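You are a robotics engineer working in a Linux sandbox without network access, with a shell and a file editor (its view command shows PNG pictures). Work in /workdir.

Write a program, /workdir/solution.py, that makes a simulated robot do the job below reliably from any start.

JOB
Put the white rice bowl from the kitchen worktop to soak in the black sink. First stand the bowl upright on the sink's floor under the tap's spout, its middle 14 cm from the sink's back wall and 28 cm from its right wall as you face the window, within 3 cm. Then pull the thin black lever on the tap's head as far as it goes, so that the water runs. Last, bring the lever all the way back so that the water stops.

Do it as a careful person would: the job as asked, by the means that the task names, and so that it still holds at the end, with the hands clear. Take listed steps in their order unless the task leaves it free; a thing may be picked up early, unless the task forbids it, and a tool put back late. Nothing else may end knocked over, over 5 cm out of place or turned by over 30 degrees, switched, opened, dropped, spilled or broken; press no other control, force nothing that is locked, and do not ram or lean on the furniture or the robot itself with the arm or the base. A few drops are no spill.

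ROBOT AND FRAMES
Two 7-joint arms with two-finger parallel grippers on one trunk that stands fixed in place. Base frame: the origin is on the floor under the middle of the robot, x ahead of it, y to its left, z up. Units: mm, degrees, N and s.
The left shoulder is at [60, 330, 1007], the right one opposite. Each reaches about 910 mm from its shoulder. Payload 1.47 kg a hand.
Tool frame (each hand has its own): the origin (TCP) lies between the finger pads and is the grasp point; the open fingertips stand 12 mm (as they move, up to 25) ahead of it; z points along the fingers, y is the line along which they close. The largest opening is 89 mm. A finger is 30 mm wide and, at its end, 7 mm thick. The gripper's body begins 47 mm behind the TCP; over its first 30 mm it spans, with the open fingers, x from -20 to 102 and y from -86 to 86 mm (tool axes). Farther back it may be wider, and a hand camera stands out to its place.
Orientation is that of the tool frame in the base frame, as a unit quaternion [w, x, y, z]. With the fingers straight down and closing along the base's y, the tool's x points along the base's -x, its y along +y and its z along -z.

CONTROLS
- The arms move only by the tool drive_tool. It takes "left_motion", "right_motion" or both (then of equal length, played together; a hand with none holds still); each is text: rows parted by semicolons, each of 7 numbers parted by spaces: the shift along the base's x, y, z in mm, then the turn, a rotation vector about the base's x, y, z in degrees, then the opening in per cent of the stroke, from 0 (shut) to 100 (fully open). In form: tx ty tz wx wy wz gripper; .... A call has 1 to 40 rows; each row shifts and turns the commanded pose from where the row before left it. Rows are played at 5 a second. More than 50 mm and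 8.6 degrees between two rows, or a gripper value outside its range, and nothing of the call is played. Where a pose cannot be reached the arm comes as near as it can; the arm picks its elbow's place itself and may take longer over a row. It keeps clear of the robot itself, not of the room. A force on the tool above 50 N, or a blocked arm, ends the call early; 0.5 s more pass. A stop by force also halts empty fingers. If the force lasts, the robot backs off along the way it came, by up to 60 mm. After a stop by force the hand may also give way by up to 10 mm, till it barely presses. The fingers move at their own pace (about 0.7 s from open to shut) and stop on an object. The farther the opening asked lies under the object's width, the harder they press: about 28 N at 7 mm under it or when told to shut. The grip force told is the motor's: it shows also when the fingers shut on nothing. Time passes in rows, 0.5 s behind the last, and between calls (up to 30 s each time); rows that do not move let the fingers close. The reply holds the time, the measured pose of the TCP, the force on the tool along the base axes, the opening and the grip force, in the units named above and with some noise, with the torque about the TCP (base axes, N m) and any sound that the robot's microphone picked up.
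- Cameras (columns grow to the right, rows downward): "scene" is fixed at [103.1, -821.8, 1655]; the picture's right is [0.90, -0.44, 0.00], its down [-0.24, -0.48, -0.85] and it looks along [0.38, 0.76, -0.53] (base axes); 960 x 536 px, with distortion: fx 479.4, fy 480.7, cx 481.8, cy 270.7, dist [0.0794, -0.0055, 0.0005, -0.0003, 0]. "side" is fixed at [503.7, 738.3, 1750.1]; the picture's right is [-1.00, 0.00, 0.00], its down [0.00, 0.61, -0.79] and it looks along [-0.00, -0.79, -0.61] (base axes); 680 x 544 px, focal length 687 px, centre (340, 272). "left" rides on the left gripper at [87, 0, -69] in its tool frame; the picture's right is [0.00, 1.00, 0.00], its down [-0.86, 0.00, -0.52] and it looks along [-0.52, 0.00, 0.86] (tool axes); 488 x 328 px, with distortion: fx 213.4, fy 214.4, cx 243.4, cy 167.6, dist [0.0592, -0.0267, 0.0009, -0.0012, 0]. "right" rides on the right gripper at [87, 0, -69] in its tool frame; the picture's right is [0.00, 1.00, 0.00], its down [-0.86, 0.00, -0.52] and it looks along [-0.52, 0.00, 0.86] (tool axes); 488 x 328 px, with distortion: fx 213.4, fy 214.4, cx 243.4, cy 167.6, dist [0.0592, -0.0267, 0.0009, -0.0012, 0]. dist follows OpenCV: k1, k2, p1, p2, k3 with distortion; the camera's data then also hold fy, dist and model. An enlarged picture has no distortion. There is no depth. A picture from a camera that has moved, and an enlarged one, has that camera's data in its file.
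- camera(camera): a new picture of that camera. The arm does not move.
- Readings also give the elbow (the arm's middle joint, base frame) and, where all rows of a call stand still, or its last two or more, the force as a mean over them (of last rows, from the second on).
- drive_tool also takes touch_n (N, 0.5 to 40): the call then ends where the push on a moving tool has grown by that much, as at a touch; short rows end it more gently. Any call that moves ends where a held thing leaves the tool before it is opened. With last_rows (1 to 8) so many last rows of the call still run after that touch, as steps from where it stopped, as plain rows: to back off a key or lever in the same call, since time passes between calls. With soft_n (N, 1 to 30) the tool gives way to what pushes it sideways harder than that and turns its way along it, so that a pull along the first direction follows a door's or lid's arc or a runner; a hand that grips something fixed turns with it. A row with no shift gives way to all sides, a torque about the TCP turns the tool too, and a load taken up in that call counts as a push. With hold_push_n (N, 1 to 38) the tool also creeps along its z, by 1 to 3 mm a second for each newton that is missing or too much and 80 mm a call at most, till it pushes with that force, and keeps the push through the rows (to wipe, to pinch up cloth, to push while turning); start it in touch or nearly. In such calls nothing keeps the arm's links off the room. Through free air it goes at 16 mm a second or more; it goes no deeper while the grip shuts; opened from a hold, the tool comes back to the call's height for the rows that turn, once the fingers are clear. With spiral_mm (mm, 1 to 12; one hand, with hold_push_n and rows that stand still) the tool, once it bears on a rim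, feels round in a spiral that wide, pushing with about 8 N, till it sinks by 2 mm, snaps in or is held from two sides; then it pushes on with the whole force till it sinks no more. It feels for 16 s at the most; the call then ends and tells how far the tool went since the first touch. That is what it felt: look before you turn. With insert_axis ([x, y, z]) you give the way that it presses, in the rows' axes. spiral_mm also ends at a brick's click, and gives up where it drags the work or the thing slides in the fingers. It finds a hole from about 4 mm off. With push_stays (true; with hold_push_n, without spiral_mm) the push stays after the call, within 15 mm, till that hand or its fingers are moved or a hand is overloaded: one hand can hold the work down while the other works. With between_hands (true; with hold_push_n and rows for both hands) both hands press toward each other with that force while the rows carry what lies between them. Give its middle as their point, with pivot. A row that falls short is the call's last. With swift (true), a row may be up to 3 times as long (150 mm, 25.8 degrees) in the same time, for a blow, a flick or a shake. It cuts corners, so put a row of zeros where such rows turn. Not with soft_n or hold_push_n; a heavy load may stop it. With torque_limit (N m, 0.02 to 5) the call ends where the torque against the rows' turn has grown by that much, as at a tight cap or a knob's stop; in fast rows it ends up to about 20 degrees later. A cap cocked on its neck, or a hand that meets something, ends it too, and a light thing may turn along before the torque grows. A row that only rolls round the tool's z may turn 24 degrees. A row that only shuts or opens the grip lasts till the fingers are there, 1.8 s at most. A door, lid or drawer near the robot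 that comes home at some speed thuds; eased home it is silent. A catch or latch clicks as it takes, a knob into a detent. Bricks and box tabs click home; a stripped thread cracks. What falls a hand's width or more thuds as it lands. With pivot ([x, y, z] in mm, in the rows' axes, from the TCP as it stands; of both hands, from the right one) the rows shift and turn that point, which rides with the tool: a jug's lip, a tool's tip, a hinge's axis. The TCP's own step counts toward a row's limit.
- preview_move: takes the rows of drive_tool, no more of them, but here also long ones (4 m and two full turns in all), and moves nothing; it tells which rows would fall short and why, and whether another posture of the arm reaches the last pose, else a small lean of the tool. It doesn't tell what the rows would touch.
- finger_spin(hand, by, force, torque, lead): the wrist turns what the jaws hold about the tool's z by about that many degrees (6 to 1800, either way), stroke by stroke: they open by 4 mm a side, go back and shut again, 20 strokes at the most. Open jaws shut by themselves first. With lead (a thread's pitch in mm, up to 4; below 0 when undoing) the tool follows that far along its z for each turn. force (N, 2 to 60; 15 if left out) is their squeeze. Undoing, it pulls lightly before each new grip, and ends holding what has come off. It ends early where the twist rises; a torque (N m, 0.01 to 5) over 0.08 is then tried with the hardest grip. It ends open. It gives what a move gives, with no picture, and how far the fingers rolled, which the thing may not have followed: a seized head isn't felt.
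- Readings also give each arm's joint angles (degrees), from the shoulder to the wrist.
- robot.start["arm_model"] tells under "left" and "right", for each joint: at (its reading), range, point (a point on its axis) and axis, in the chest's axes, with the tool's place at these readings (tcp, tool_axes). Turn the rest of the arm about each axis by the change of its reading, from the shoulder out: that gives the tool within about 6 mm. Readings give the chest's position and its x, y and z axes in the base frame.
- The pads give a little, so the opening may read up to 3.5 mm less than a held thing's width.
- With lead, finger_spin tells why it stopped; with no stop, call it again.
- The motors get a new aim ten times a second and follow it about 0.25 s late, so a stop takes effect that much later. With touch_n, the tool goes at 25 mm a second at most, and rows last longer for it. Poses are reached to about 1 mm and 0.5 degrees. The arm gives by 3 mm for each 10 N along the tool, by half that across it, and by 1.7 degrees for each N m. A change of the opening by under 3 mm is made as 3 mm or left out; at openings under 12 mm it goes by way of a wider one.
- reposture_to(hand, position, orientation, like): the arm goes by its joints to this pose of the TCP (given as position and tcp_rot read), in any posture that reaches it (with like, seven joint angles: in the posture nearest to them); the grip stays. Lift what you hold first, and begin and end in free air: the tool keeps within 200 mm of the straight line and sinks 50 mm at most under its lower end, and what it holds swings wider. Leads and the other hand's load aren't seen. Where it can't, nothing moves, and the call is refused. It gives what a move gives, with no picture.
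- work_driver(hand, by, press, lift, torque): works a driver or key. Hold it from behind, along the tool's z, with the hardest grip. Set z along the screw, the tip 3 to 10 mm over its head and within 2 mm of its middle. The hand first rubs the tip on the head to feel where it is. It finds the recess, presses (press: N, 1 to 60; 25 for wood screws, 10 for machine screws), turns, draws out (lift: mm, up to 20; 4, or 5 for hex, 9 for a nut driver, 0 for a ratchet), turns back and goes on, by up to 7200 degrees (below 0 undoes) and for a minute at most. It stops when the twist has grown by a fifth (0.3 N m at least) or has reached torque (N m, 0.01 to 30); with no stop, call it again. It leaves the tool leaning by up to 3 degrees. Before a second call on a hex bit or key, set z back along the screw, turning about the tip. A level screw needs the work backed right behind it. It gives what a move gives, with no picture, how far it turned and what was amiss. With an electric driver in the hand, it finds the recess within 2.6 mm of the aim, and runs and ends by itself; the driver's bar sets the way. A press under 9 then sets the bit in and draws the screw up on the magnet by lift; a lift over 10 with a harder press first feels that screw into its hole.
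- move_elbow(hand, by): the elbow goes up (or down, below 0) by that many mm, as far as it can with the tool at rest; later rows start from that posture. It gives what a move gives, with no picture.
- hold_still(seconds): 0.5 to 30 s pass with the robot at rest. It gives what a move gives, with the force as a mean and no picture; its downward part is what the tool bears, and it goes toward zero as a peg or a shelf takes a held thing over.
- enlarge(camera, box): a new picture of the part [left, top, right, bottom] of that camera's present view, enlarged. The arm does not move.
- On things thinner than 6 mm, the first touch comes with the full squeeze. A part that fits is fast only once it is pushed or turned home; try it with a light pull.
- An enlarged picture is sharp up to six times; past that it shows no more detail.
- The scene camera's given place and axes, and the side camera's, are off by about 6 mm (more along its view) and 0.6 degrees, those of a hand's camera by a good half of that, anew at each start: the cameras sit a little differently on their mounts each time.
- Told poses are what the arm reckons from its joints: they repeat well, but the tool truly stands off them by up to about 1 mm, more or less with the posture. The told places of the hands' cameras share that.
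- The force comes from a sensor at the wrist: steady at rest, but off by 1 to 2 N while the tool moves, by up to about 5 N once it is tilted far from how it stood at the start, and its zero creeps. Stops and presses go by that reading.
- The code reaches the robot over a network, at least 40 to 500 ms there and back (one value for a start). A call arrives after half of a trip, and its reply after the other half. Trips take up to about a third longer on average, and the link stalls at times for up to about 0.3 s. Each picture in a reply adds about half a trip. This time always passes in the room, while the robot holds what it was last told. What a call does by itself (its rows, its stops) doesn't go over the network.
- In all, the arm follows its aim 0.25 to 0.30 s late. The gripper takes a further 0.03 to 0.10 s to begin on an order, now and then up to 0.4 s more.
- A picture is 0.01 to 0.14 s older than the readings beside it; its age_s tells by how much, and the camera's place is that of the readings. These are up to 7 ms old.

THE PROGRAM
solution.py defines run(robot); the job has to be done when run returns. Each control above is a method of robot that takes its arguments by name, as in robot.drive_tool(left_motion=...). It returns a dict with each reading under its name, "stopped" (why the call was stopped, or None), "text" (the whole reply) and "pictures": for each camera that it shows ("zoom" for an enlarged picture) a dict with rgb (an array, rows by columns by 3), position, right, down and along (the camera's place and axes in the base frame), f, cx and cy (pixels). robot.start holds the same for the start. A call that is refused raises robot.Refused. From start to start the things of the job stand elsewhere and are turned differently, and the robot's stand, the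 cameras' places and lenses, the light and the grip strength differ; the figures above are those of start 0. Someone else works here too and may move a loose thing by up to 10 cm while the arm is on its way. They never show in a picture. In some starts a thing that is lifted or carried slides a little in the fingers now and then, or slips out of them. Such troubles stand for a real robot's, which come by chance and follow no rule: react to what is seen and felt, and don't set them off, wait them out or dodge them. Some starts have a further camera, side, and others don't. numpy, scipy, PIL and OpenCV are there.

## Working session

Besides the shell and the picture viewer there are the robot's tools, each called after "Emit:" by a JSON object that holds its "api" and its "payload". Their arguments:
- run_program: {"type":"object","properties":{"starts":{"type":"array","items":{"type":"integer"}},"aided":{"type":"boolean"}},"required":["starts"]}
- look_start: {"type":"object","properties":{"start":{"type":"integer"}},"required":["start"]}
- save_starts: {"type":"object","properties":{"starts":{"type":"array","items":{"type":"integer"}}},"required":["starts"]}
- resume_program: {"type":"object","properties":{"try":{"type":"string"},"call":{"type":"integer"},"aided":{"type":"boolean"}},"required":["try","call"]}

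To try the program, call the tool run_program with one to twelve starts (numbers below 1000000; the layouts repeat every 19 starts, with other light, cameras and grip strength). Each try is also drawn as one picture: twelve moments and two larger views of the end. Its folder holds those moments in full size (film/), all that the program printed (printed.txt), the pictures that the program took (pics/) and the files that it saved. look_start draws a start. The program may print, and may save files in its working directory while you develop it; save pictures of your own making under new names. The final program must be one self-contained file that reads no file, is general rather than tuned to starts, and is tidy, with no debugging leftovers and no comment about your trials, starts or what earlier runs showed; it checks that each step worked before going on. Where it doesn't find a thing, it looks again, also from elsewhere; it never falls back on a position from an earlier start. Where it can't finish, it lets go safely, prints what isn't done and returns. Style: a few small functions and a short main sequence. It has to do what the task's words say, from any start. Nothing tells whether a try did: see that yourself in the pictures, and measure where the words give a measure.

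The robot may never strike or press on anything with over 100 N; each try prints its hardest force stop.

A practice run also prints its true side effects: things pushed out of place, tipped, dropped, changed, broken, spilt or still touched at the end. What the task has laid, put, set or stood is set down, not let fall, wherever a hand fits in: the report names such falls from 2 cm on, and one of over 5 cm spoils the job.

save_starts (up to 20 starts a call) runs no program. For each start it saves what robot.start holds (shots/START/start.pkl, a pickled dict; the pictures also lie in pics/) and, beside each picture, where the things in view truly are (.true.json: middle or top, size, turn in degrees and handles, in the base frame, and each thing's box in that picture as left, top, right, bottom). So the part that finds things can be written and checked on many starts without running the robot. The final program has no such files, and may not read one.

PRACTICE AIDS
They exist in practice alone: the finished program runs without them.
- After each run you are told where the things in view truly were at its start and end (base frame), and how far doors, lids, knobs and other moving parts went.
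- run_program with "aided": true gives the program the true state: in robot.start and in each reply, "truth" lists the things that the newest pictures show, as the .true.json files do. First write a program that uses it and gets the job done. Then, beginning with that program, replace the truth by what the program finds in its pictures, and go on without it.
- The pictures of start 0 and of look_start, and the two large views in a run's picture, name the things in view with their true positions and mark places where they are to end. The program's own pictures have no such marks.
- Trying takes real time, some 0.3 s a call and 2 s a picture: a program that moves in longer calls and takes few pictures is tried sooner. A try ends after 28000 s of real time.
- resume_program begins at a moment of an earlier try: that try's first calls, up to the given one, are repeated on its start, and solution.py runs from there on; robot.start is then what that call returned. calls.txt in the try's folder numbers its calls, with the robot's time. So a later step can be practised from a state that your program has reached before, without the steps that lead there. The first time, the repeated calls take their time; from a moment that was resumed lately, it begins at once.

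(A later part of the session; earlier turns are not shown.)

Emit:
{"api": "run_program", "payload": {"starts": [200,201,202,203,204,205,206,207,208,209,210,211]}}

```text
start 200: the program ran to its end; ended at 101 s after 48 calls; force stops 0; side effects: none; picture: runs/024_start200/film.png
truly, at the start (base frame, mm): rice bowl middle [675.0, 140.0, 959.0], turned 135.0 degrees; kitchen sink top [516.0, 608.0, 775.0], turned -45.0 degrees; kitchen tap lever middle [599.0, 652.0, 1211.0], turned to -0.0 degrees (shut 0.0, open 40.0)
truly, at the end (base frame, mm): rice bowl middle [598.0, 609.0, 804.0], turned 141.0 degrees; kitchen sink top [516.0, 608.0, 775.0], turned -45.0 degrees; kitchen tap lever middle [599.0, 652.0, 1211.0], turned to -0.0 degrees (shut 0.0, open 40.0)
truly, parts that move: kitchen tap lever turns from 0 (shut) to 40 (open) degrees: -0 at the start, -0 to 40 on the way, -0 at the end; induction hob minus button slides from 0 (shut) to 3 (open) mm: -0 at the start, -0 to -0 on the way, -0 at the end; induction hob plus button slides from 0 (shut) to 3 (open) mm: -0 at the start, -0 to -0 on the way, -0 at the end; induction hob power button slides from 0 (shut) to 3 (open) mm: -0 at the start, -0 to -0 on the way, -0 at the end; plastic waste bin right lid turns from 0 (shut) to 84 (open) degrees: -0 at the start, -0 to -0 on the way, -0 at the end; plastic waste bin left lid turns from 0 (shut) to 84 (open) degrees: -0 at the start, -0 to -0 on the way, -0 at the end; can bin left lid turns from 0 (shut) to 84 (open) degrees: -0 at the start, -0 to -0 on the way, -0 at the end; dish soap pump slides from 0 (shut) to 13 (open) mm: -0 at the start, -0 to -0 on the way, -0 at the end

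start 201: the program ran to its end; ended at 123 s after 58 calls; force stops 0; side effects: none; picture: runs/024_start201/film.png
truly, at the start (base frame, mm): rice bowl middle [448.0, -196.0, 959.0], turned -1.0 degrees; kitchen sink top [645.0, 215.0, 775.0], turned -90.0 degrees; kitchen tap lever middle [735.0, 188.0, 1211.0], turned to -0.0 degrees (shut 0.0, open 40.0); induction hob minus button middle [450.0, -455.0, 936.0], slid to -0.0 (shut 0.0, open 3.0); induction hob plus button middle [450.0, -575.0, 936.0], slid to -0.0 (shut 0.0, open 3.0); induction hob power button middle [450.0, -640.0, 936.0], slid to -0.0 (shut 0.0, open 3.0)
truly, at the end (base frame, mm): rice bowl middle [700.0, 155.0, 804.0], turned 38.0 degrees; kitchen sink top [645.0, 215.0, 775.0], turned -90.0 degrees; kitchen tap lever middle [735.0, 188.0, 1211.0], turned to -0.0 degrees (shut 0.0, open 40.0)
truly, parts that move: kitchen tap lever turns from 0 (shut) to 40 (open) degrees: -0 at the start, -0 to 40 on the way, -0 at the end; induction hob minus button slides from 0 (shut) to 3 (open) mm: -0 at the start, -0 to -0 on the way, -0 at the end; induction hob plus button slides from 0 (shut) to 3 (open) mm: -0 at the start, -0 to -0 on the way, -0 at the end; induction hob power button slides from 0 (shut) to 3 (open) mm: -0 at the start, -0 to -0 on the way, -0 at the end; dish soap pump slides from 0 (shut) to 13 (open) mm: -0 at the start, -0 to -0 on the way, -0 at the end; hand soap pump slides from 0 (shut) to 13 (open) mm: -0 at the start, -0 to -0 on the way, -0 at the end; kitchen window handle turns from 0 (shut) to 85 (open) degrees: 0 at the start, 0 to 0 on the way, 0 at the end

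start 202: the program ran to its end; ended at 103 s after 48 calls; force stops 0; side effects: none; picture: runs/024_start202/film.png
truly, at the start (base frame, mm): rice bowl middle [459.0, -245.0, 959.0], turned 0.0 degrees; kitchen sink top [645.0, 215.0, 775.0], turned -90.0 degrees; kitchen tap lever middle [735.0, 188.0, 1211.0], turned to -0.0 degrees (shut 0.0, open 40.0); induction hob minus button middle [450.0, -455.0, 936.0], slid to -0.0 (shut 0.0, open 3.0); induction hob plus button middle [450.0, -575.0, 936.0], slid to -0.0 (shut 0.0, open 3.0); induction hob power button middle [450.0, -640.0, 936.0], slid to -0.0 (shut 0.0, open 3.0)
truly, at the end (base frame, mm): rice bowl middle [698.0, 155.0, 804.0], turned 34.0 degrees; kitchen sink top [645.0, 215.0, 775.0], turned -90.0 degrees; kitchen tap lever middle [735.0, 188.0, 1211.0], turned to -0.0 degrees (shut 0.0, open 40.0)
truly, parts that move: kitchen tap lever turns from 0 (shut) to 40 (open) degrees: -0 at the start, -0 to 40 on the way, -0 at the end; induction hob minus button slides from 0 (shut) to 3 (open) mm: -0 at the start, -0 to -0 on the way, -0 at the end; induction hob plus button slides from 0 (shut) to 3 (open) mm: -0 at the start, -0 to -0 on the way, -0 at the end; induction hob power button slides from 0 (shut) to 3 (open) mm: -0 at the start, -0 to -0 on the way, -0 at the end; dish soap pump slides from 0 (shut) to 13 (open) mm: -0 at the start, -0 to -0 on the way, -0 at the end; hand soap pump slides from 0 (shut) to 13 (open) mm: -0 at the start, -0 to -0 on the way, -0 at the end; kitchen window handle turns from 0 (shut) to 85 (open) degrees: 0 at the start, 0 to 0 on the way, 0 at the end

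start 203: the program ran to its end; ended at 110 s after 45 calls; force stops 0; side effects: none; picture: runs/024_start203/film.png
truly, at the start (base frame, mm): rice bowl middle [502.0, -465.0, 959.0], turned 1.0 degrees; kitchen sink top [645.0, 15.0, 775.0], turned -90.0 degrees; kitchen tap lever middle [735.0, -13.0, 1211.0], turned to -0.0 degrees (shut 0.0, open 40.0); dish rack middle [655.0, 495.0, 1004.0], turned -90.0 degrees
truly, at the end (base frame, mm): rice bowl middle [703.0, -49.0, 804.0], turned 1.0 degrees; kitchen sink top [645.0, 15.0, 775.0], turned -90.0 degrees; kitchen tap lever middle [735.0, -13.0, 1212.0], turned to 0.0 degrees (shut 0.0, open 40.0)
truly, parts that move: kitchen tap lever turns from 0 (shut) to 40 (open) degrees: -0 at the start, -0 to 40 on the way, 0 at the end; induction hob minus button slides from 0 (shut) to 3 (open) mm: -0 at the start, -0 to -0 on the way, -0 at the end; induction hob plus button slides from 0 (shut) to 3 (open) mm: -0 at the start, -0 to -0 on the way, -0 at the end; induction hob power button slides from 0 (shut) to 3 (open) mm: -0 at the start, -0 to -0 on the way, -0 at the end; dish soap pump slides from 0 (shut) to 13 (open) mm: -0 at the start, -0 to -0 on the way, -0 at the end; hand soap pump slides from 0 (shut) to 13 (open) mm: -0 at the start, -0 to -0 on the way, -0 at the end; kitchen window handle turns from 0 (shut) to 85 (open) degrees: 0 at the start, 0 to 0 on the way, 0 at the end

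start 204: the program ran to its end; ended at 116 s after 48 calls; force stops 0; side effects: none; picture: runs/024_start204/film.png
truly, at the start (base frame, mm): rice bowl middle [420.0, -242.0, 959.0], turned 180.0 degrees; kitchen sink top [645.0, 215.0, 775.0], turned -90.0 degrees; kitchen tap lever middle [735.0, 188.0, 1211.0], turned to -0.0 degrees (shut 0.0, open 40.0); induction hob minus button middle [450.0, -455.0, 936.0], slid to -0.0 (shut 0.0, open 3.0); induction hob plus button middle [450.0, -575.0, 936.0], slid to -0.0 (shut 0.0, open 3.0); induction hob power button middle [450.0, -640.0, 936.0], slid to -0.0 (shut 0.0, open 3.0)
truly, at the end (base frame, mm): rice bowl middle [701.0, 156.0, 804.0], turned -165.0 degrees; kitchen sink top [645.0, 215.0, 775.0], turned -90.0 degrees; kitchen tap lever middle [735.0, 188.0, 1211.0], turned to -0.0 degrees (shut 0.0, open 40.0)
truly, parts that move: kitchen tap lever turns from 0 (shut) to 40 (open) degrees: -0 at the start, -0 to 40 on the way, -0 at the end; induction hob minus button slides from 0 (shut) to 3 (open) mm: -0 at the start, -0 to -0 on the way, -0 at the end; induction hob plus button slides from 0 (shut) to 3 (open) mm: -0 at the start, -0 to -0 on the way, -0 at the end; induction hob power button slides from 0 (shut) to 3 (open) mm: -0 at the start, -0 to -0 on the way, -0 at the end; dish soap pump slides from 0 (shut) to 13 (open) mm: -0 at the start, -0 to -0 on the way, -0 at the end; hand soap pump slides from 0 (shut) to 13 (open) mm: -0 at the start, -0 to -0 on the way, -0 at the end; kitchen window handle turns from 0 (shut) to 85 (open) degrees: 0 at the start, 0 to 0 on the way, 0 at the end

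start 205: the program ran to its end; ended at 101 s after 47 calls; force stops 0; side effects: none; picture: runs/024_start205/film.png
truly, at the start (base frame, mm): rice bowl middle [420.0, -30.0, 959.0], turned -90.0 degrees; kitchen sink top [645.0, 415.0, 775.0], turned -90.0 degrees; kitchen tap lever middle [735.0, 388.0, 1211.0], turned to -0.0 degrees (shut 0.0, open 40.0); induction hob plus button middle [450.0, -375.0, 936.0], slid to -0.0 (shut 0.0, open 3.0); induction hob minus button middle [450.0, -255.0, 936.0], slid to -0.0 (shut 0.0, open 3.0); induction hob power button middle [450.0, -440.0, 936.0], slid to -0.0 (shut 0.0, open 3.0)
truly, at the end (base frame, mm): rice bowl middle [701.0, 354.0, 804.0], turned -91.0 degrees; kitchen sink top [645.0, 415.0, 775.0], turned -90.0 degrees; kitchen tap lever middle [735.0, 388.0, 1211.0], turned to -0.0 degrees (shut 0.0, open 40.0)
truly, parts that move: kitchen tap lever turns from 0 (shut) to 40 (open) degrees: -0 at the start, -0 to 40 on the way, -0 at the end; induction hob plus button slides from 0 (shut) to 3 (open) mm: -0 at the start, -0 to -0 on the way, -0 at the end; induction hob minus button slides from 0 (shut) to 3 (open) mm: -0 at the start, -0 to -0 on the way, -0 at the end; induction hob power button slides from 0 (shut) to 3 (open) mm: -0 at the start, -0 to -0 on the way, -0 at the end; dish soap pump slides from 0 (shut) to 13 (open) mm: -0 at the start, -0 to -0 on the way, -0 at the end; hand soap pump slides from 0 (shut) to 13 (open) mm: -0 at the start, -0 to -0 on the way, -0 at the end; kitchen window handle turns from 0 (shut) to 85 (open) degrees: 0 at the start, 0 to 0 on the way, 0 at the end

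start 206: the program ran to its end; ended at 115 s after 56 calls; force stops 0; side effects: none; picture: runs/024_start206/film.png
truly, at the start (base frame, mm): rice bowl middle [420.0, -430.0, 959.0], turned -90.0 degrees; kitchen sink top [645.0, 15.0, 775.0], turned -90.0 degrees; kitchen tap lever middle [735.0, -13.0, 1211.0], turned to -0.0 degrees (shut 0.0, open 40.0)
truly, at the end (base frame, mm): rice bowl middle [704.0, -43.0, 804.0], turned -87.0 degrees; kitchen sink top [645.0, 15.0, 775.0], turned -90.0 degrees; kitchen tap lever middle [735.0, -13.0, 1212.0], turned to 0.1 degrees (shut 0.0, open 40.0)
truly, parts that move: kitchen tap lever turns from 0 (shut) to 40 (open) degrees: -0 at the start, -0 to 40 on the way, 0.1 at the end; induction hob minus button slides from 0 (shut) to 3 (open) mm: -0 at the start, -0 to -0 on the way, -0 at the end; induction hob plus button slides from 0 (shut) to 3 (open) mm: -0 at the start, -0 to -0 on the way, -0 at the end; dish soap pump slides from 0 (shut) to 13 (open) mm: -0 at the start, -0 to -0 on the way, -0 at the end; hand soap pump slides from 0 (shut) to 13 (open) mm: -0 at the start, -0 to -0 on the way, -0 at the end; kitchen window handle turns from 0 (shut) to 85 (open) degrees: 0 at the start, 0 to 0 on the way, 0 at the end

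start 207: the program ran to its end; ended at 104 s after 46 calls; force stops 0; side effects: none; picture: runs/024_start207/film.png
truly, at the start (base frame, mm): rice bowl middle [420.0, -430.0, 959.0], turned -90.0 degrees; kitchen sink top [645.0, 15.0, 775.0], turned -90.0 degrees; kitchen tap lever middle [735.0, -12.0, 1211.0], turned to -0.0 degrees (shut 0.0, open 40.0); dish rack middle [655.0, 495.0, 1004.0], turned -90.0 degrees
truly, at the end (base frame, mm): rice bowl middle [703.0, -44.0, 804.0], turned -87.0 degrees; kitchen sink top [645.0, 15.0, 775.0], turned -90.0 degrees; kitchen tap lever middle [735.0, -12.0, 1211.0], turned to -0.0 degrees (shut 0.0, open 40.0)
truly, parts that move: kitchen tap lever turns from 0 (shut) to 40 (open) degrees: -0 at the start, -0 to 40 on the way, -0 at the end; induction hob minus button slides from 0 (shut) to 3 (open) mm: -0 at the start, -0 to -0 on the way, -0 at the end; induction hob plus button slides from 0 (shut) to 3 (open) mm: -0 at the start, -0 to -0 on the way, -0 at the end; induction hob power button slides from 0 (shut) to 3 (open) mm: -0 at the start, -0 to -0 on the way, -0 at the end; dish soap pump slides from 0 (shut) to 13 (open) mm: -0 at the start, -0 to -0 on the way, -0 at the end; hand soap pump slides from 0 (shut) to 13 (open) mm: -0 at the start, -0 to -0 on the way, -0 at the end; kitchen window handle turns from 0 (shut) to 85 (open) degrees: 0 at the start, 0 to 0 on the way, 0 at the end

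start 208: the program ran to its end; ended at 110 s after 47 calls; force stops 0; side effects: none; picture: runs/024_start208/film.png
truly, at the start (base frame, mm): rice bowl middle [420.0, -430.0, 959.0], turned -90.0 degrees; kitchen sink top [645.0, 15.0, 775.0], turned -90.0 degrees; kitchen tap lever middle [735.0, -13.0, 1211.0], turned to -0.0 degrees (shut 0.0, open 40.0)
truly, at the end (base frame, mm): rice bowl middle [702.0, -47.0, 804.0], turned -90.0 degrees; kitchen sink top [645.0, 15.0, 775.0], turned -90.0 degrees; kitchen tap lever middle [735.0, -13.0, 1211.0], turned to -0.0 degrees (shut 0.0, open 40.0)
truly, parts that move: kitchen tap lever turns from 0 (shut) to 40 (open) degrees: -0 at the start, -0 to 40 on the way, -0 at the end; induction hob minus button slides from 0 (shut) to 3 (open) mm: -0 at the start, -0 to -0 on the way, -0 at the end; induction hob plus button slides from 0 (shut) to 3 (open) mm: -0 at the start, -0 to -0 on the way, -0 at the end; induction hob power button slides from 0 (shut) to 3 (open) mm: -0 at the start, -0 to -0 on the way, -0 at the end; plastic waste bin right lid turns from 0 (shut) to 84 (open) degrees: -0 at the start, -0 to -0 on the way, -0 at the end; can bin left lid turns from 0 (shut) to 84 (open) degrees: -0 at the start, -0 to -0 on the way, -0 at the end; dish soap pump slides from 0 (shut) to 13 (open) mm: -0 at the start, -0 to -0 on the way, -0 at the end; plastic waste bin left lid turns from 0 (shut) to 84 (open) degrees: -0 at the start, -0 to -0 on the way, -0 at the end

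start 209: the program ran to its end; ended at 97 s after 47 calls; force stops 0; side effects: none; picture: runs/024_start209/film.png
truly, at the start (base frame, mm): rice bowl middle [416.0, -414.0, 959.0], turned 89.0 degrees; kitchen sink top [595.0, 65.0, 775.0], turned -90.0 degrees; kitchen tap lever middle [685.0, 38.0, 1211.0], turned to -0.0 degrees (shut 0.0, open 40.0)
truly, at the end (base frame, mm): rice bowl middle [654.0, 2.0, 804.0], turned 94.0 degrees; kitchen sink top [595.0, 65.0, 775.0], turned -90.0 degrees; kitchen tap lever middle [685.0, 38.0, 1211.0], turned to -0.0 degrees (shut 0.0, open 40.0)
truly, parts that move: kitchen tap lever turns from 0 (shut) to 40 (open) degrees: -0 at the start, -0 to 40 on the way, -0 at the end; induction hob minus button slides from 0 (shut) to 3 (open) mm: -0 at the start, -0 to -0 on the way, -0 at the end; induction hob plus button slides from 0 (shut) to 3 (open) mm: -0 at the start, -0 to -0 on the way, -0 at the end; induction hob power button slides from 0 (shut) to 3 (open) mm: -0 at the start, -0 to -0 on the way, -0 at the end; dish soap pump slides from 0 (shut) to 13 (open) mm: -0 at the start, -0 to -0 on the way, -0 at the end; hand soap pump slides from 0 (shut) to 13 (open) mm: -0 at the start, -0 to -0 on the way, -0 at the end; kitchen window handle turns from 0 (shut) to 85 (open) degrees: 0 at the start, 0 to 0 on the way, 0 at the end

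start 210: the program ran to its end; ended at 103 s after 47 calls; force stops 0; side effects: none; picture: runs/024_start210/film.png
truly, at the start (base frame, mm): rice bowl middle [397.0, -494.0, 959.0], turned 91.0 degrees; kitchen sink top [645.0, 15.0, 775.0], turned -90.0 degrees; kitchen tap lever middle [735.0, -12.0, 1211.0], turned to -0.0 degrees (shut 0.0, open 40.0); dish rack middle [655.0, 495.0, 1004.0], turned -90.0 degrees
truly, at the end (base frame, mm): rice bowl middle [703.0, -50.0, 804.0], turned 92.0 degrees; kitchen sink top [645.0, 15.0, 775.0], turned -90.0 degrees; kitchen tap lever middle [735.0, -12.0, 1211.0], turned to -0.0 degrees (shut 0.0, open 40.0)
truly, parts that move: kitchen tap lever turns from 0 (shut) to 40 (open) degrees: -0 at the start, -0 to 40 on the way, -0 at the end; induction hob minus button slides from 0 (shut) to 3 (open) mm: -0 at the start, -0 to -0 on the way, -0 at the end; induction hob plus button slides from 0 (shut) to 3 (open) mm: -0 at the start, -0 to -0 on the way, -0 at the end; induction hob power button slides from 0 (shut) to 3 (open) mm: -0 at the start, -0 to -0 on the way, -0 at the end; dish soap pump slides from 0 (shut) to 13 (open) mm: -0 at the start, -0 to -0 on the way, -0 at the end; hand soap pump slides from 0 (shut) to 13 (open) mm: -0 at the start, -0 to -0 on the way, -0 at the end; kitchen window handle turns from 0 (shut) to 85 (open) degrees: 0 at the start, 0 to 0 on the way, 0 at the end

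start 211: the program ran to its end; ended at 105 s after 48 calls; force stops 0; side effects: none; picture: runs/024_start211/film.png
truly, at the start (base frame, mm): rice bowl middle [471.0, -215.0, 959.0], turned 91.0 degrees; kitchen sink top [645.0, 215.0, 775.0], turned -90.0 degrees; kitchen tap lever middle [735.0, 188.0, 1211.0], turned to -0.0 degrees (shut 0.0, open 40.0); induction hob minus button middle [450.0, -455.0, 936.0], slid to -0.0 (shut 0.0, open 3.0); induction hob plus button middle [450.0, -575.0, 936.0], slid to -0.0 (shut 0.0, open 3.0); induction hob power button middle [450.0, -640.0, 936.0], slid to -0.0 (shut 0.0, open 3.0)
truly, at the end (base frame, mm): rice bowl middle [705.0, 158.0, 804.0], turned 99.0 degrees; kitchen sink top [645.0, 215.0, 775.0], turned -90.0 degrees; kitchen tap lever middle [735.0, 188.0, 1211.0], turned to -0.0 degrees (shut 0.0, open 40.0)
truly, parts that move: kitchen tap lever turns from 0 (shut) to 40 (open) degrees: -0 at the start, -0 to 40 on the way, -0 at the end; induction hob minus button slides from 0 (shut) to 3 (open) mm: -0 at the start, -0 to -0 on the way, -0 at the end; induction hob plus button slides from 0 (shut) to 3 (open) mm: -0 at the start, -0 to -0 on the way, -0 at the end; induction hob power button slides from 0 (shut) to 3 (open) mm: -0 at the start, -0 to -0 on the way, -0 at the end; dish soap pump slides from 0 (shut) to 13 (open) mm: -0 at the start, -0 to -0 on the way, -0 at the end; hand soap pump slides from 0 (shut) to 13 (open) mm: -0 at the start, -0 to -0 on the way, -0 at the end; kitchen window handle turns from 0 (shut) to 85 (open) degrees: 0 at the start, 0 to 0 on the way, 0 at the end
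```

View /workdir/runs/024_start201/film.png

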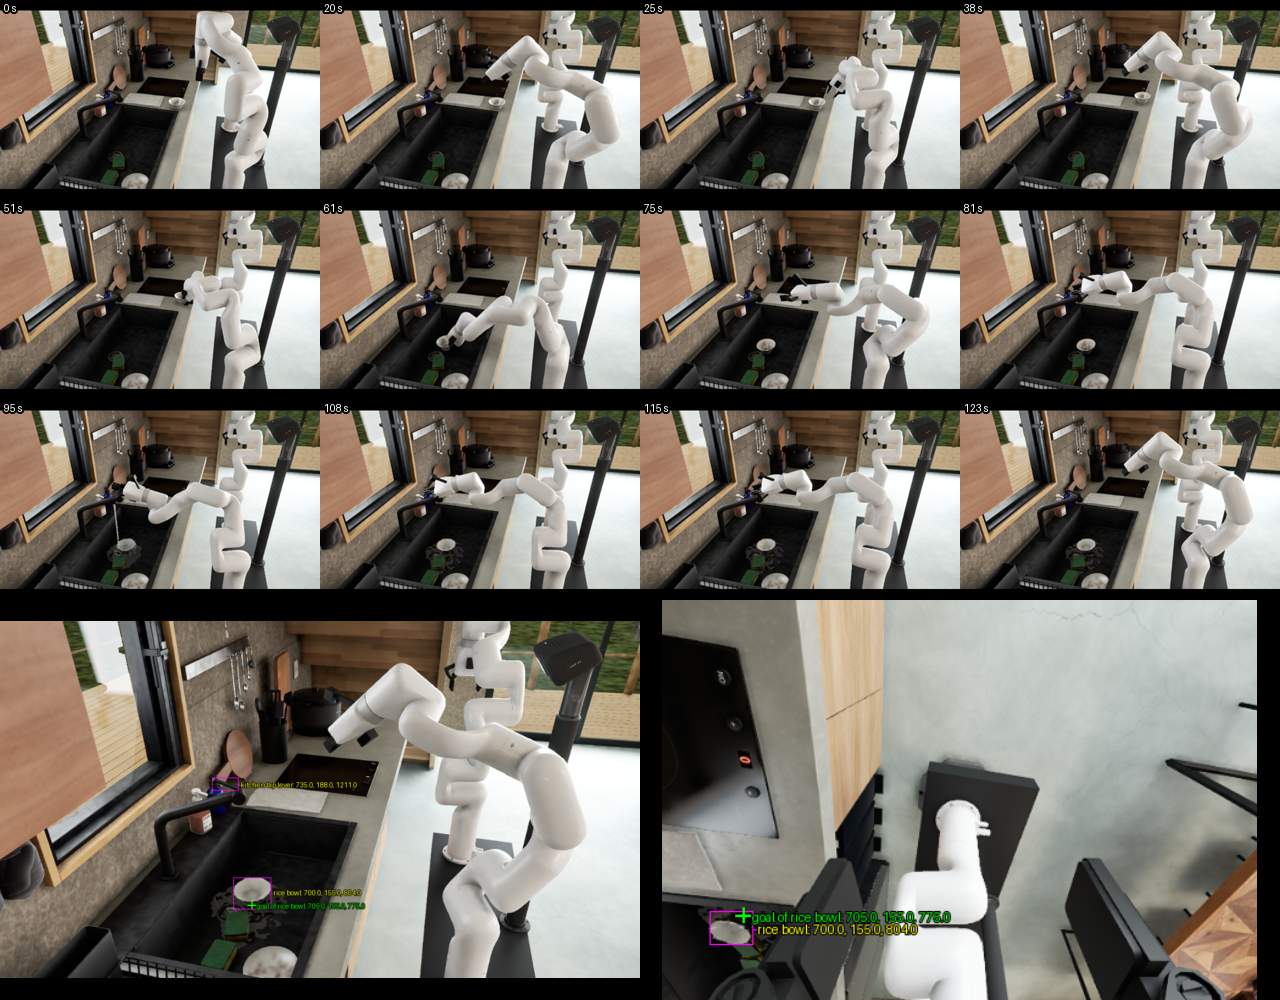

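```bash
cd /workdir && for d in runs/024_start*; do echo "$d: $(cat $d/printed.txt | head -5)"; done; ls runs/024_start201; cat runs/024_start201/calls.txt | cut -c1-150
```

```text
runs/024_start200: 
runs/024_start201: 
runs/024_start202: 
runs/024_start203: 
runs/024_start204: 
runs/024_start205: 
runs/024_start206: 
runs/024_start207: 
runs/024_start208: 
runs/024_start209: 
runs/024_start210: 
runs/024_start211: 
calls.txt
film
film.png
pics
printed.txt
solution.py
1 12.4 s reposture_to
2 16.1 s reposture_to
3 19.5 s drive_tool
4 19.7 s camera
5 25.3 s drive_tool
6 25.5 s camera
7 27.4 s drive_tool
8 27.6 s camera
9 30.1 s drive_tool
10 31.6 s drive_tool
11 33.0 s drive_tool
12 33.2 s camera
13 37.9 s drive_tool
14 38.0 s camera
15 43.9 s drive_tool
16 44.1 s camera
17 46.3 s drive_tool
18 46.5 s camera
19 50.6 s drive_tool
20 50.8 s camera
21 53.8 s drive_tool
22 55.1 s drive_tool
23 60.5 s drive_tool
24 64.5 s drive_tool
25 66.6 s drive_tool
26 68.0 s drive_tool
27 69.5 s drive_tool
28 69.7 s camera
29 75.5 s drive_tool
30 75.6 s camera
31 79.3 s drive_tool
32 80.8 s drive_tool
33 83.3 s drive_tool
34 85.4 s drive_tool
35 89.3 s drive_tool
36 90.4 s drive_tool
37 91.4 s drive_tool
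38 92.5 s drive_tool
39 93.7 s drive_tool
40 94.7 s drive_tool
41 95.8 s drive_tool
42 96.9 s drive_tool
43 98.6 s drive_tool
44 102.8 s drive_tool
45 103.8 s drive_tool
46 105.0 s drive_tool
47 106.0 s drive_tool
48 107.1 s drive_tool
49 108.2 s drive_tool
50 109.3 s drive_tool
51 111.0 s drive_tool
52 112.9 s drive_tool
53 114.5 s drive_tool
54 116.0 s drive_tool
55 118.7 s drive_tool
56 118.9 s camera
57 122.8 s drive_tool
58 123.0 s camera
```

Emit:
{"api": "run_program", "payload": {"starts": [212,213,214,215,216,217,218,5003,5010,70001,70008,424242]}}

```text
start 212: the program ran to its end; ended at 118 s after 47 calls; force stops 0; side effects: none; picture: runs/025_start212/film.png
truly, at the start (base frame, mm): rice bowl middle [421.0, -246.0, 959.0], turned -180.0 degrees; kitchen sink top [645.0, 215.0, 775.0], turned -90.0 degrees; kitchen tap lever middle [735.0, 188.0, 1211.0], turned to -0.0 degrees (shut 0.0, open 40.0); induction hob minus button middle [450.0, -455.0, 936.0], slid to -0.0 (shut 0.0, open 3.0); induction hob plus button middle [450.0, -575.0, 936.0], slid to -0.0 (shut 0.0, open 3.0); induction hob power button middle [450.0, -640.0, 936.0], slid to -0.0 (shut 0.0, open 3.0)
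truly, at the end (base frame, mm): rice bowl middle [702.0, 156.0, 804.0], turned -155.0 degrees; kitchen sink top [645.0, 215.0, 775.0], turned -90.0 degrees; kitchen tap lever middle [735.0, 188.0, 1211.0], turned to -0.0 degrees (shut 0.0, open 40.0)
truly, parts that move: kitchen tap lever turns from 0 (shut) to 40 (open) degrees: -0 at the start, -0 to 40 on the way, -0 at the end; induction hob minus button slides from 0 (shut) to 3 (open) mm: -0 at the start, -0 to -0 on the way, -0 at the end; induction hob plus button slides from 0 (shut) to 3 (open) mm: -0 at the start, -0 to -0 on the way, -0 at the end; induction hob power button slides from 0 (shut) to 3 (open) mm: -0 at the start, -0 to -0 on the way, -0 at the end; dish soap pump slides from 0 (shut) to 13 (open) mm: -0 at the start, -0 to -0 on the way, -0 at the end; hand soap pump slides from 0 (shut) to 13 (open) mm: -0 at the start, -0 to -0 on the way, -0 at the end; kitchen window handle turns from 0 (shut) to 85 (open) degrees: 0 at the start, 0 to 0 on the way, 0 at the end

start 213: the program ran to its end; ended at 104 s after 47 calls; force stops 0; side effects: none; picture: runs/025_start213/film.png
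truly, at the start (base frame, mm): rice bowl middle [609.0, -198.0, 959.0], turned 0.0 degrees; kitchen sink top [795.0, 265.0, 775.0], turned -90.0 degrees; kitchen tap lever middle [885.0, 238.0, 1211.0], turned to -0.0 degrees (shut 0.0, open 40.0)
truly, at the end (base frame, mm): rice bowl middle [852.0, 207.0, 804.0], turned 21.0 degrees; kitchen sink top [795.0, 265.0, 775.0], turned -90.0 degrees; kitchen tap lever middle [885.0, 237.0, 1212.0], turned to 0.0 degrees (shut 0.0, open 40.0)
truly, parts that move: kitchen tap lever turns from 0 (shut) to 40 (open) degrees: -0 at the start, -0 to 40 on the way, 0 at the end; induction hob minus button slides from 0 (shut) to 3 (open) mm: -0 at the start, -0 to -0 on the way, -0 at the end; induction hob plus button slides from 0 (shut) to 3 (open) mm: -0 at the start, -0 to -0 on the way, -0 at the end; induction hob power button slides from 0 (shut) to 3 (open) mm: -0 at the start, -0 to -0 on the way, -0 at the end; plastic waste bin right lid turns from 0 (shut) to 84 (open) degrees: -0 at the start, -0 to -0 on the way, -0 at the end; plastic waste bin left lid turns from 0 (shut) to 84 (open) degrees: -0 at the start, -0 to -0 on the way, -0 at the end; can bin left lid turns from 0 (shut) to 84 (open) degrees: -0 at the start, -0 to -0 on the way, -0 at the end; dish soap pump slides from 0 (shut) to 13 (open) mm: -0 at the start, -0 to -0 on the way, -0 at the end

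start 214: the program ran to its end; ended at 115 s after 45 calls; force stops 0; side effects: none; picture: runs/025_start214/film.png
truly, at the start (base frame, mm): rice bowl middle [456.0, -255.0, 959.0], turned 180.0 degrees; kitchen sink top [645.0, 215.0, 775.0], turned -90.0 degrees; kitchen tap lever middle [735.0, 188.0, 1211.0], turned to -0.0 degrees (shut 0.0, open 40.0); induction hob minus button middle [450.0, -455.0, 936.0], slid to -0.0 (shut 0.0, open 3.0); induction hob plus button middle [450.0, -575.0, 936.0], slid to -0.0 (shut 0.0, open 3.0); induction hob power button middle [450.0, -640.0, 936.0], slid to -0.0 (shut 0.0, open 3.0)
truly, at the end (base frame, mm): rice bowl middle [698.0, 156.0, 804.0], turned -148.0 degrees; kitchen sink top [645.0, 215.0, 775.0], turned -90.0 degrees; kitchen tap lever middle [735.0, 188.0, 1211.0], turned to -0.0 degrees (shut 0.0, open 40.0)
truly, parts that move: kitchen tap lever turns from 0 (shut) to 40 (open) degrees: -0 at the start, -0 to 40 on the way, -0 at the end; induction hob minus button slides from 0 (shut) to 3 (open) mm: -0 at the start, -0 to -0 on the way, -0 at the end; induction hob plus button slides from 0 (shut) to 3 (open) mm: -0 at the start, -0 to -0 on the way, -0 at the end; induction hob power button slides from 0 (shut) to 3 (open) mm: -0 at the start, -0 to -0 on the way, -0 at the end; dish soap pump slides from 0 (shut) to 13 (open) mm: -0 at the start, -0 to -0 on the way, -0 at the end; hand soap pump slides from 0 (shut) to 13 (open) mm: -0 at the start, -0 to -0 on the way, -0 at the end; kitchen window handle turns from 0 (shut) to 85 (open) degrees: 0 at the start, 0 to 0 on the way, 0 at the end

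start 215: the program ran to its end; ended at 109 s after 47 calls; force stops 0; side effects: none; picture: runs/025_start215/film.png
truly, at the start (base frame, mm): rice bowl middle [398.0, -255.0, 959.0], turned 91.0 degrees; kitchen sink top [645.0, 215.0, 775.0], turned -90.0 degrees; kitchen tap lever middle [735.0, 188.0, 1211.0], turned to -0.0 degrees (shut 0.0, open 40.0); induction hob minus button middle [450.0, -455.0, 936.0], slid to -0.0 (shut 0.0, open 3.0); induction hob plus button middle [450.0, -575.0, 936.0], slid to -0.0 (shut 0.0, open 3.0); induction hob power button middle [450.0, -640.0, 936.0], slid to -0.0 (shut 0.0, open 3.0)
truly, at the end (base frame, mm): rice bowl middle [700.0, 157.0, 804.0], turned 106.0 degrees; kitchen sink top [645.0, 215.0, 775.0], turned -90.0 degrees; kitchen tap lever middle [735.0, 188.0, 1211.0], turned to -0.0 degrees (shut 0.0, open 40.0)
truly, parts that move: kitchen tap lever turns from 0 (shut) to 40 (open) degrees: -0 at the start, -0 to 40 on the way, -0 at the end; induction hob minus button slides from 0 (shut) to 3 (open) mm: -0 at the start, -0 to -0 on the way, -0 at the end; induction hob plus button slides from 0 (shut) to 3 (open) mm: -0 at the start, -0 to -0 on the way, -0 at the end; induction hob power button slides from 0 (shut) to 3 (open) mm: -0 at the start, -0 to -0 on the way, -0 at the end; plastic waste bin right lid turns from 0 (shut) to 84 (open) degrees: -0 at the start, -0 to -0 on the way, -0 at the end; plastic waste bin left lid turns from 0 (shut) to 84 (open) degrees: -0 at the start, -0 to -0 on the way, -0 at the end; can bin left lid turns from 0 (shut) to 84 (open) degrees: -0 at the start, -0 to -0 on the way, -0 at the end; dish soap pump slides from 0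 (shut) to 13 (open) mm: -0 at the start, -0 to -0 on the way, -0 at the end

start 216: the program ran to its end; ended at 124 s after 51 calls; force stops 0; side effects: none; picture: runs/025_start216/film.png
truly, at the start (base frame, mm): rice bowl middle [438.0, -508.0, 959.0], turned 90.0 degrees; kitchen sink top [645.0, 15.0, 775.0], turned -90.0 degrees; kitchen tap lever middle [735.0, -13.0, 1211.0], turned to -0.0 degrees (shut 0.0, open 40.0)
truly, at the end (base frame, mm): rice bowl middle [702.0, -47.0, 804.0], turned 90.0 degrees; kitchen sink top [645.0, 15.0, 775.0], turned -90.0 degrees; kitchen tap lever middle [735.0, -13.0, 1211.0], turned to -0.0 degrees (shut 0.0, open 40.0)
truly, parts that move: kitchen tap lever turns from 0 (shut) to 40 (open) degrees: -0 at the start, -0 to 40 on the way, -0 at the end; induction hob minus button slides from 0 (shut) to 3 (open) mm: -0 at the start, -0 to -0 on the way, -0 at the end; induction hob plus button slides from 0 (shut) to 3 (open) mm: -0 at the start, -0 to -0 on the way, -0 at the end; induction hob power button slides from 0 (shut) to 3 (open) mm: -0 at the start, -0 to -0 on the way, -0 at the end; plastic waste bin right lid turns from 0 (shut) to 84 (open) degrees: -0 at the start, -0 to -0 on the way, -0 at the end; can bin left lid turns from 0 (shut) to 84 (open) degrees: -0 at the start, -0 to -0 on the way, -0 at the end; dish soap pump slides from 0 (shut) to 13 (open) mm: -0 at the start, -0 to -0 on the way, -0 at the end; plastic waste bin left lid turns from 0 (shut) to 84 (open) degrees: -0 at the start, -0 to -0 on the way, -0 at the end

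start 217: the program ran to its end; ended at 114 s after 48 calls; force stops 0; side effects: none; picture: runs/025_start217/film.png
truly, at the start (base frame, mm): rice bowl middle [480.0, -450.0, 959.0], turned -1.0 degrees; kitchen sink top [645.0, 65.0, 775.0], turned -90.0 degrees; kitchen tap lever middle [735.0, 37.0, 1211.0], turned to -0.0 degrees (shut 0.0, open 40.0)
truly, at the end (base frame, mm): rice bowl middle [701.0, 6.0, 804.0], turned 6.0 degrees; kitchen sink top [645.0, 65.0, 775.0], turned -90.0 degrees; kitchen tap lever middle [735.0, 37.0, 1212.0], turned to 0.0 degrees (shut 0.0, open 40.0)
truly, parts that move: kitchen tap lever turns from 0 (shut) to 40 (open) degrees: -0 at the start, -0 to 40 on the way, 0 at the end; induction hob minus button slides from 0 (shut) to 3 (open) mm: -0 at the start, -0 to -0 on the way, -0 at the end; induction hob plus button slides from 0 (shut) to 3 (open) mm: -0 at the start, -0 to -0 on the way, -0 at the end; induction hob power button slides from 0 (shut) to 3 (open) mm: -0 at the start, -0 to -0 on the way, -0 at the end; dish soap pump slides from 0 (shut) to 13 (open) mm: -0 at the start, -0 to -0 on the way, -0 at the end; hand soap pump slides from 0 (shut) to 13 (open) mm: -0 at the start, -0 to -0 on the way, -0 at the end; kitchen window handle turns from 0 (shut) to 85 (open) degrees: 0 at the start, 0 to 0 on the way, 0 at the end

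start 218: the program ran to its end; ended at 104 s after 48 calls; force stops 0; side effects: none; picture: runs/025_start218/film.png
truly, at the start (base frame, mm): rice bowl middle [763.0, -4.0, 959.0], turned 44.0 degrees; kitchen sink top [658.0, 467.0, 775.0], turned -45.0 degrees; kitchen tap lever middle [741.0, 511.0, 1211.0], turned to -0.0 degrees (shut 0.0, open 40.0)
truly, at the end (base frame, mm): rice bowl middle [739.0, 466.0, 804.0], turned 72.0 degrees; kitchen sink top [658.0, 467.0, 775.0], turned -45.0 degrees; kitchen tap lever middle [741.0, 511.0, 1212.0], turned to 0.0 degrees (shut 0.0, open 40.0)
truly, parts that move: kitchen tap lever turns from 0 (shut) to 40 (open) degrees: -0 at the start, -0 to 40 on the way, 0 at the end; induction hob minus button slides from 0 (shut) to 3 (open) mm: -0 at the start, -0 to -0 on the way, -0 at the end; induction hob plus button slides from 0 (shut) to 3 (open) mm: -0 at the start, -0 to -0 on the way, -0 at the end; plastic waste bin right lid turns from 0 (shut) to 84 (open) degrees: -0 at the start, -0 to -0 on the way, -0 at the end; plastic waste bin left lid turns from 0 (shut) to 84 (open) degrees: -0 at the start, -0 to -0 on the way, -0 at the end; can bin left lid turns from 0 (shut) to 84 (open) degrees: -0 at the start, -0 to -0 on the way, -0 at the end; dish soap pump slides from 0 (shut) to 13 (open) mm: -0 at the start, -0 to -0 on the way, -0 at the end; burnable waste bin right lid turns from 0 (shut) to 84 (open) degrees: -0 at the start, -0 to -0 on the way, -0 at the end

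start 5003: the program ran to its end; ended at 113 s after 47 calls; force stops 0; side effects: none; picture: runs/025_start5003/film.png
truly, at the start (base frame, mm): rice bowl middle [398.0, -255.0, 959.0], turned 91.0 degrees; kitchen sink top [645.0, 215.0, 775.0], turned -90.0 degrees; kitchen tap lever middle [735.0, 187.0, 1211.0], turned to -0.0 degrees (shut 0.0, open 40.0)
truly, at the end (base frame, mm): rice bowl middle [702.0, 157.0, 804.0], turned 116.0 degrees; kitchen sink top [645.0, 215.0, 775.0], turned -90.0 degrees; kitchen tap lever middle [735.0, 187.0, 1211.0], turned to -0.0 degrees (shut 0.0, open 40.0)
truly, parts that move: kitchen tap lever turns from 0 (shut) to 40 (open) degrees: -0 at the start, -0 to 40 on the way, -0 at the end; induction hob minus button slides from 0 (shut) to 3 (open) mm: -0 at the start, -0 to -0 on the way, -0 at the end; induction hob plus button slides from 0 (shut) to 3 (open) mm: -0 at the start, -0 to -0 on the way, -0 at the end; induction hob power button slides from 0 (shut) to 3 (open) mm: -0 at the start, -0 to -0 on the way, -0 at the end; plastic waste bin right lid turns from 0 (shut) to 84 (open) degrees: -0 at the start, -0 to -0 on the way, -0 at the end; plastic waste bin left lid turns from 0 (shut) to 84 (open) degrees: -0 at the start, -0 to -0 on the way, -0 at the end; can bin left lid turns from 0 (shut) to 84 (open) degrees: -0 at the start, -0 to -0 on the way, -0 at the end; dish soap pump slides from 0 (shut) to 13 (open) mm: -0 at the start, -0 to -0 on the way, -0 at the end

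start 5010: the program ran to its end; ended at 114 s after 51 calls; force stops 0; side effects: none; picture: runs/025_start5010/film.png
truly, at the start (base frame, mm): rice bowl middle [502.0, -465.0, 959.0], turned 1.0 degrees; kitchen sink top [645.0, 15.0, 775.0], turned -90.0 degrees; kitchen tap lever middle [735.0, -12.0, 1211.0], turned to -0.0 degrees (shut 0.0, open 40.0)
truly, at the end (base frame, mm): rice bowl middle [702.0, -47.0, 804.0], turned 2.0 degrees; kitchen sink top [645.0, 15.0, 775.0], turned -90.0 degrees; kitchen tap lever middle [735.0, -12.0, 1211.0], turned to -0.0 degrees (shut 0.0, open 40.0)
truly, parts that move: kitchen tap lever turns from 0 (shut) to 40 (open) degrees: -0 at the start, -0 to 40 on the way, -0 at the end; induction hob minus button slides from 0 (shut) to 3 (open) mm: -0 at the start, -0 to -0 on the way, -0 at the end; induction hob plus button slides from 0 (shut) to 3 (open) mm: -0 at the start, -0 to -0 on the way, -0 at the end; induction hob power button slides from 0 (shut) to 3 (open) mm: -0 at the start, -0 to -0 on the way, -0 at the end; dish soap pump slides from 0 (shut) to 13 (open) mm: -0 at the start, -0 to -0 on the way, -0 at the end; hand soap pump slides from 0 (shut) to 13 (open) mm: -0 at the start, -0 to -0 on the way, -0 at the end; kitchen window handle turns from 0 (shut) to 85 (open) degrees: 0 at the start, 0 to 0 on the way, 0 at the end

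start 70001: the program ran to its end; ended at 119 s after 47 calls; force stops 0; side effects: none; picture: runs/025_start70001/film.png
truly, at the start (base frame, mm): rice bowl middle [456.0, -255.0, 959.0], turned 180.0 degrees; kitchen sink top [645.0, 215.0, 775.0], turned -90.0 degrees; kitchen tap lever middle [735.0, 188.0, 1211.0], turned to -0.0 degrees (shut 0.0, open 40.0); induction hob minus button middle [450.0, -455.0, 936.0], slid to -0.0 (shut 0.0, open 3.0); induction hob plus button middle [450.0, -575.0, 936.0], slid to -0.0 (shut 0.0, open 3.0); induction hob power button middle [450.0, -640.0, 936.0], slid to -0.0 (shut 0.0, open 3.0)
truly, at the end (base frame, mm): rice bowl middle [701.0, 156.0, 804.0], turned -147.0 degrees; kitchen sink top [645.0, 215.0, 775.0], turned -90.0 degrees; kitchen tap lever middle [735.0, 188.0, 1211.0], turned to -0.0 degrees (shut 0.0, open 40.0)
truly, parts that move: kitchen tap lever turns from 0 (shut) to 40 (open) degrees: -0 at the start, -0 to 40 on the way, -0 at the end; induction hob minus button slides from 0 (shut) to 3 (open) mm: -0 at the start, -0 to -0 on the way, -0 at the end; induction hob plus button slides from 0 (shut) to 3 (open) mm: -0 at the start, -0 to -0 on the way, -0 at the end; induction hob power button slides from 0 (shut) to 3 (open) mm: -0 at the start, -0 to -0 on the way, -0 at the end; dish soap pump slides from 0 (shut) to 13 (open) mm: -0 at the start, -0 to -0 on the way, -0 at the end; hand soap pump slides from 0 (shut) to 13 (open) mm: -0 at the start, -0 to -0 on the way, -0 at the end; kitchen window handle turns from 0 (shut) to 85 (open) degrees: 0 at the start, 0 to 0 on the way, 0 at the end

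start 70008: the program ran to its end; ended at 100 s after 47 calls; force stops 0; side effects: none; picture: runs/025_start70008/film.png
truly, at the start (base frame, mm): rice bowl middle [459.0, -245.0, 959.0], turned 0.0 degrees; kitchen sink top [645.0, 215.0, 775.0], turned -90.0 degrees; kitchen tap lever middle [735.0, 187.0, 1211.0], turned to -0.0 degrees (shut 0.0, open 40.0)
truly, at the end (base frame, mm): rice bowl middle [700.0, 156.0, 804.0], turned 31.0 degrees; kitchen sink top [645.0, 215.0, 775.0], turned -90.0 degrees; kitchen tap lever middle [735.0, 187.0, 1211.0], turned to -0.0 degrees (shut 0.0, open 40.0)
truly, parts that move: kitchen tap lever turns from 0 (shut) to 40 (open) degrees: -0 at the start, -0 to 40 on the way, -0 at the end; induction hob minus button slides from 0 (shut) to 3 (open) mm: -0 at the start, -0 to -0 on the way, -0 at the end; induction hob plus button slides from 0 (shut) to 3 (open) mm: -0 at the start, -0 to -0 on the way, -0 at the end; induction hob power button slides from 0 (shut) to 3 (open) mm: -0 at the start, -0 to -0 on the way, -0 at the end; dish soap pump slides from 0 (shut) to 13 (open) mm: -0 at the start, -0 to -0 on the way, -0 at the end; hand soap pump slides from 0 (shut) to 13 (open) mm: -0 at the start, -0 to -0 on the way, -0 at the end; kitchen window handle turns from 0 (shut) to 85 (open) degrees: 0 at the start, 0 to 0 on the way, 0 at the end

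start 424242: the program ran to its end; ended at 119 s after 55 calls; force stops 0; side effects: none; picture: runs/025_start424242/film.png
truly, at the start (base frame, mm): rice bowl middle [675.0, 140.0, 959.0], turned 135.0 degrees; kitchen sink top [516.0, 608.0, 775.0], turned -45.0 degrees; kitchen tap lever middle [599.0, 652.0, 1211.0], turned to -0.0 degrees (shut 0.0, open 40.0)
truly, at the end (base frame, mm): rice bowl middle [597.0, 604.0, 804.0], turned 177.0 degrees; kitchen sink top [516.0, 608.0, 775.0], turned -45.0 degrees; kitchen tap lever middle [599.0, 652.0, 1211.0], turned to -0.0 degrees (shut 0.0, open 40.0)
truly, parts that move: kitchen tap lever turns from 0 (shut) to 40 (open) degrees: -0 at the start, -0 to 40 on the way, -0 at the end; induction hob minus button slides from 0 (shut) to 3 (open) mm: -0 at the start, -0 to -0 on the way, -0 at the end; induction hob plus button slides from 0 (shut) to 3 (open) mm: -0 at the start, -0 to -0 on the way, -0 at the end; induction hob power button slides from 0 (shut) to 3 (open) mm: -0 at the start, -0 to -0 on the way, -0 at the end; plastic waste bin right lid turns from 0 (shut) to 84 (open) degrees: -0 at the start, -0 to -0 on the way, -0 at the end; plastic waste bin left lid turns from 0 (shut) to 84 (open) degrees: -0 at the start, -0 to -0 on the way, -0 at the end; can bin left lid turns from 0 (shut) to 84 (open) degrees: -0 at the start, -0 to -0 on the way, -0 at the end; dish soap pump slides from 0 (shut) to 13 (open) mm: -0 at the start, -0 to -0 on the way, -0 at the end
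```

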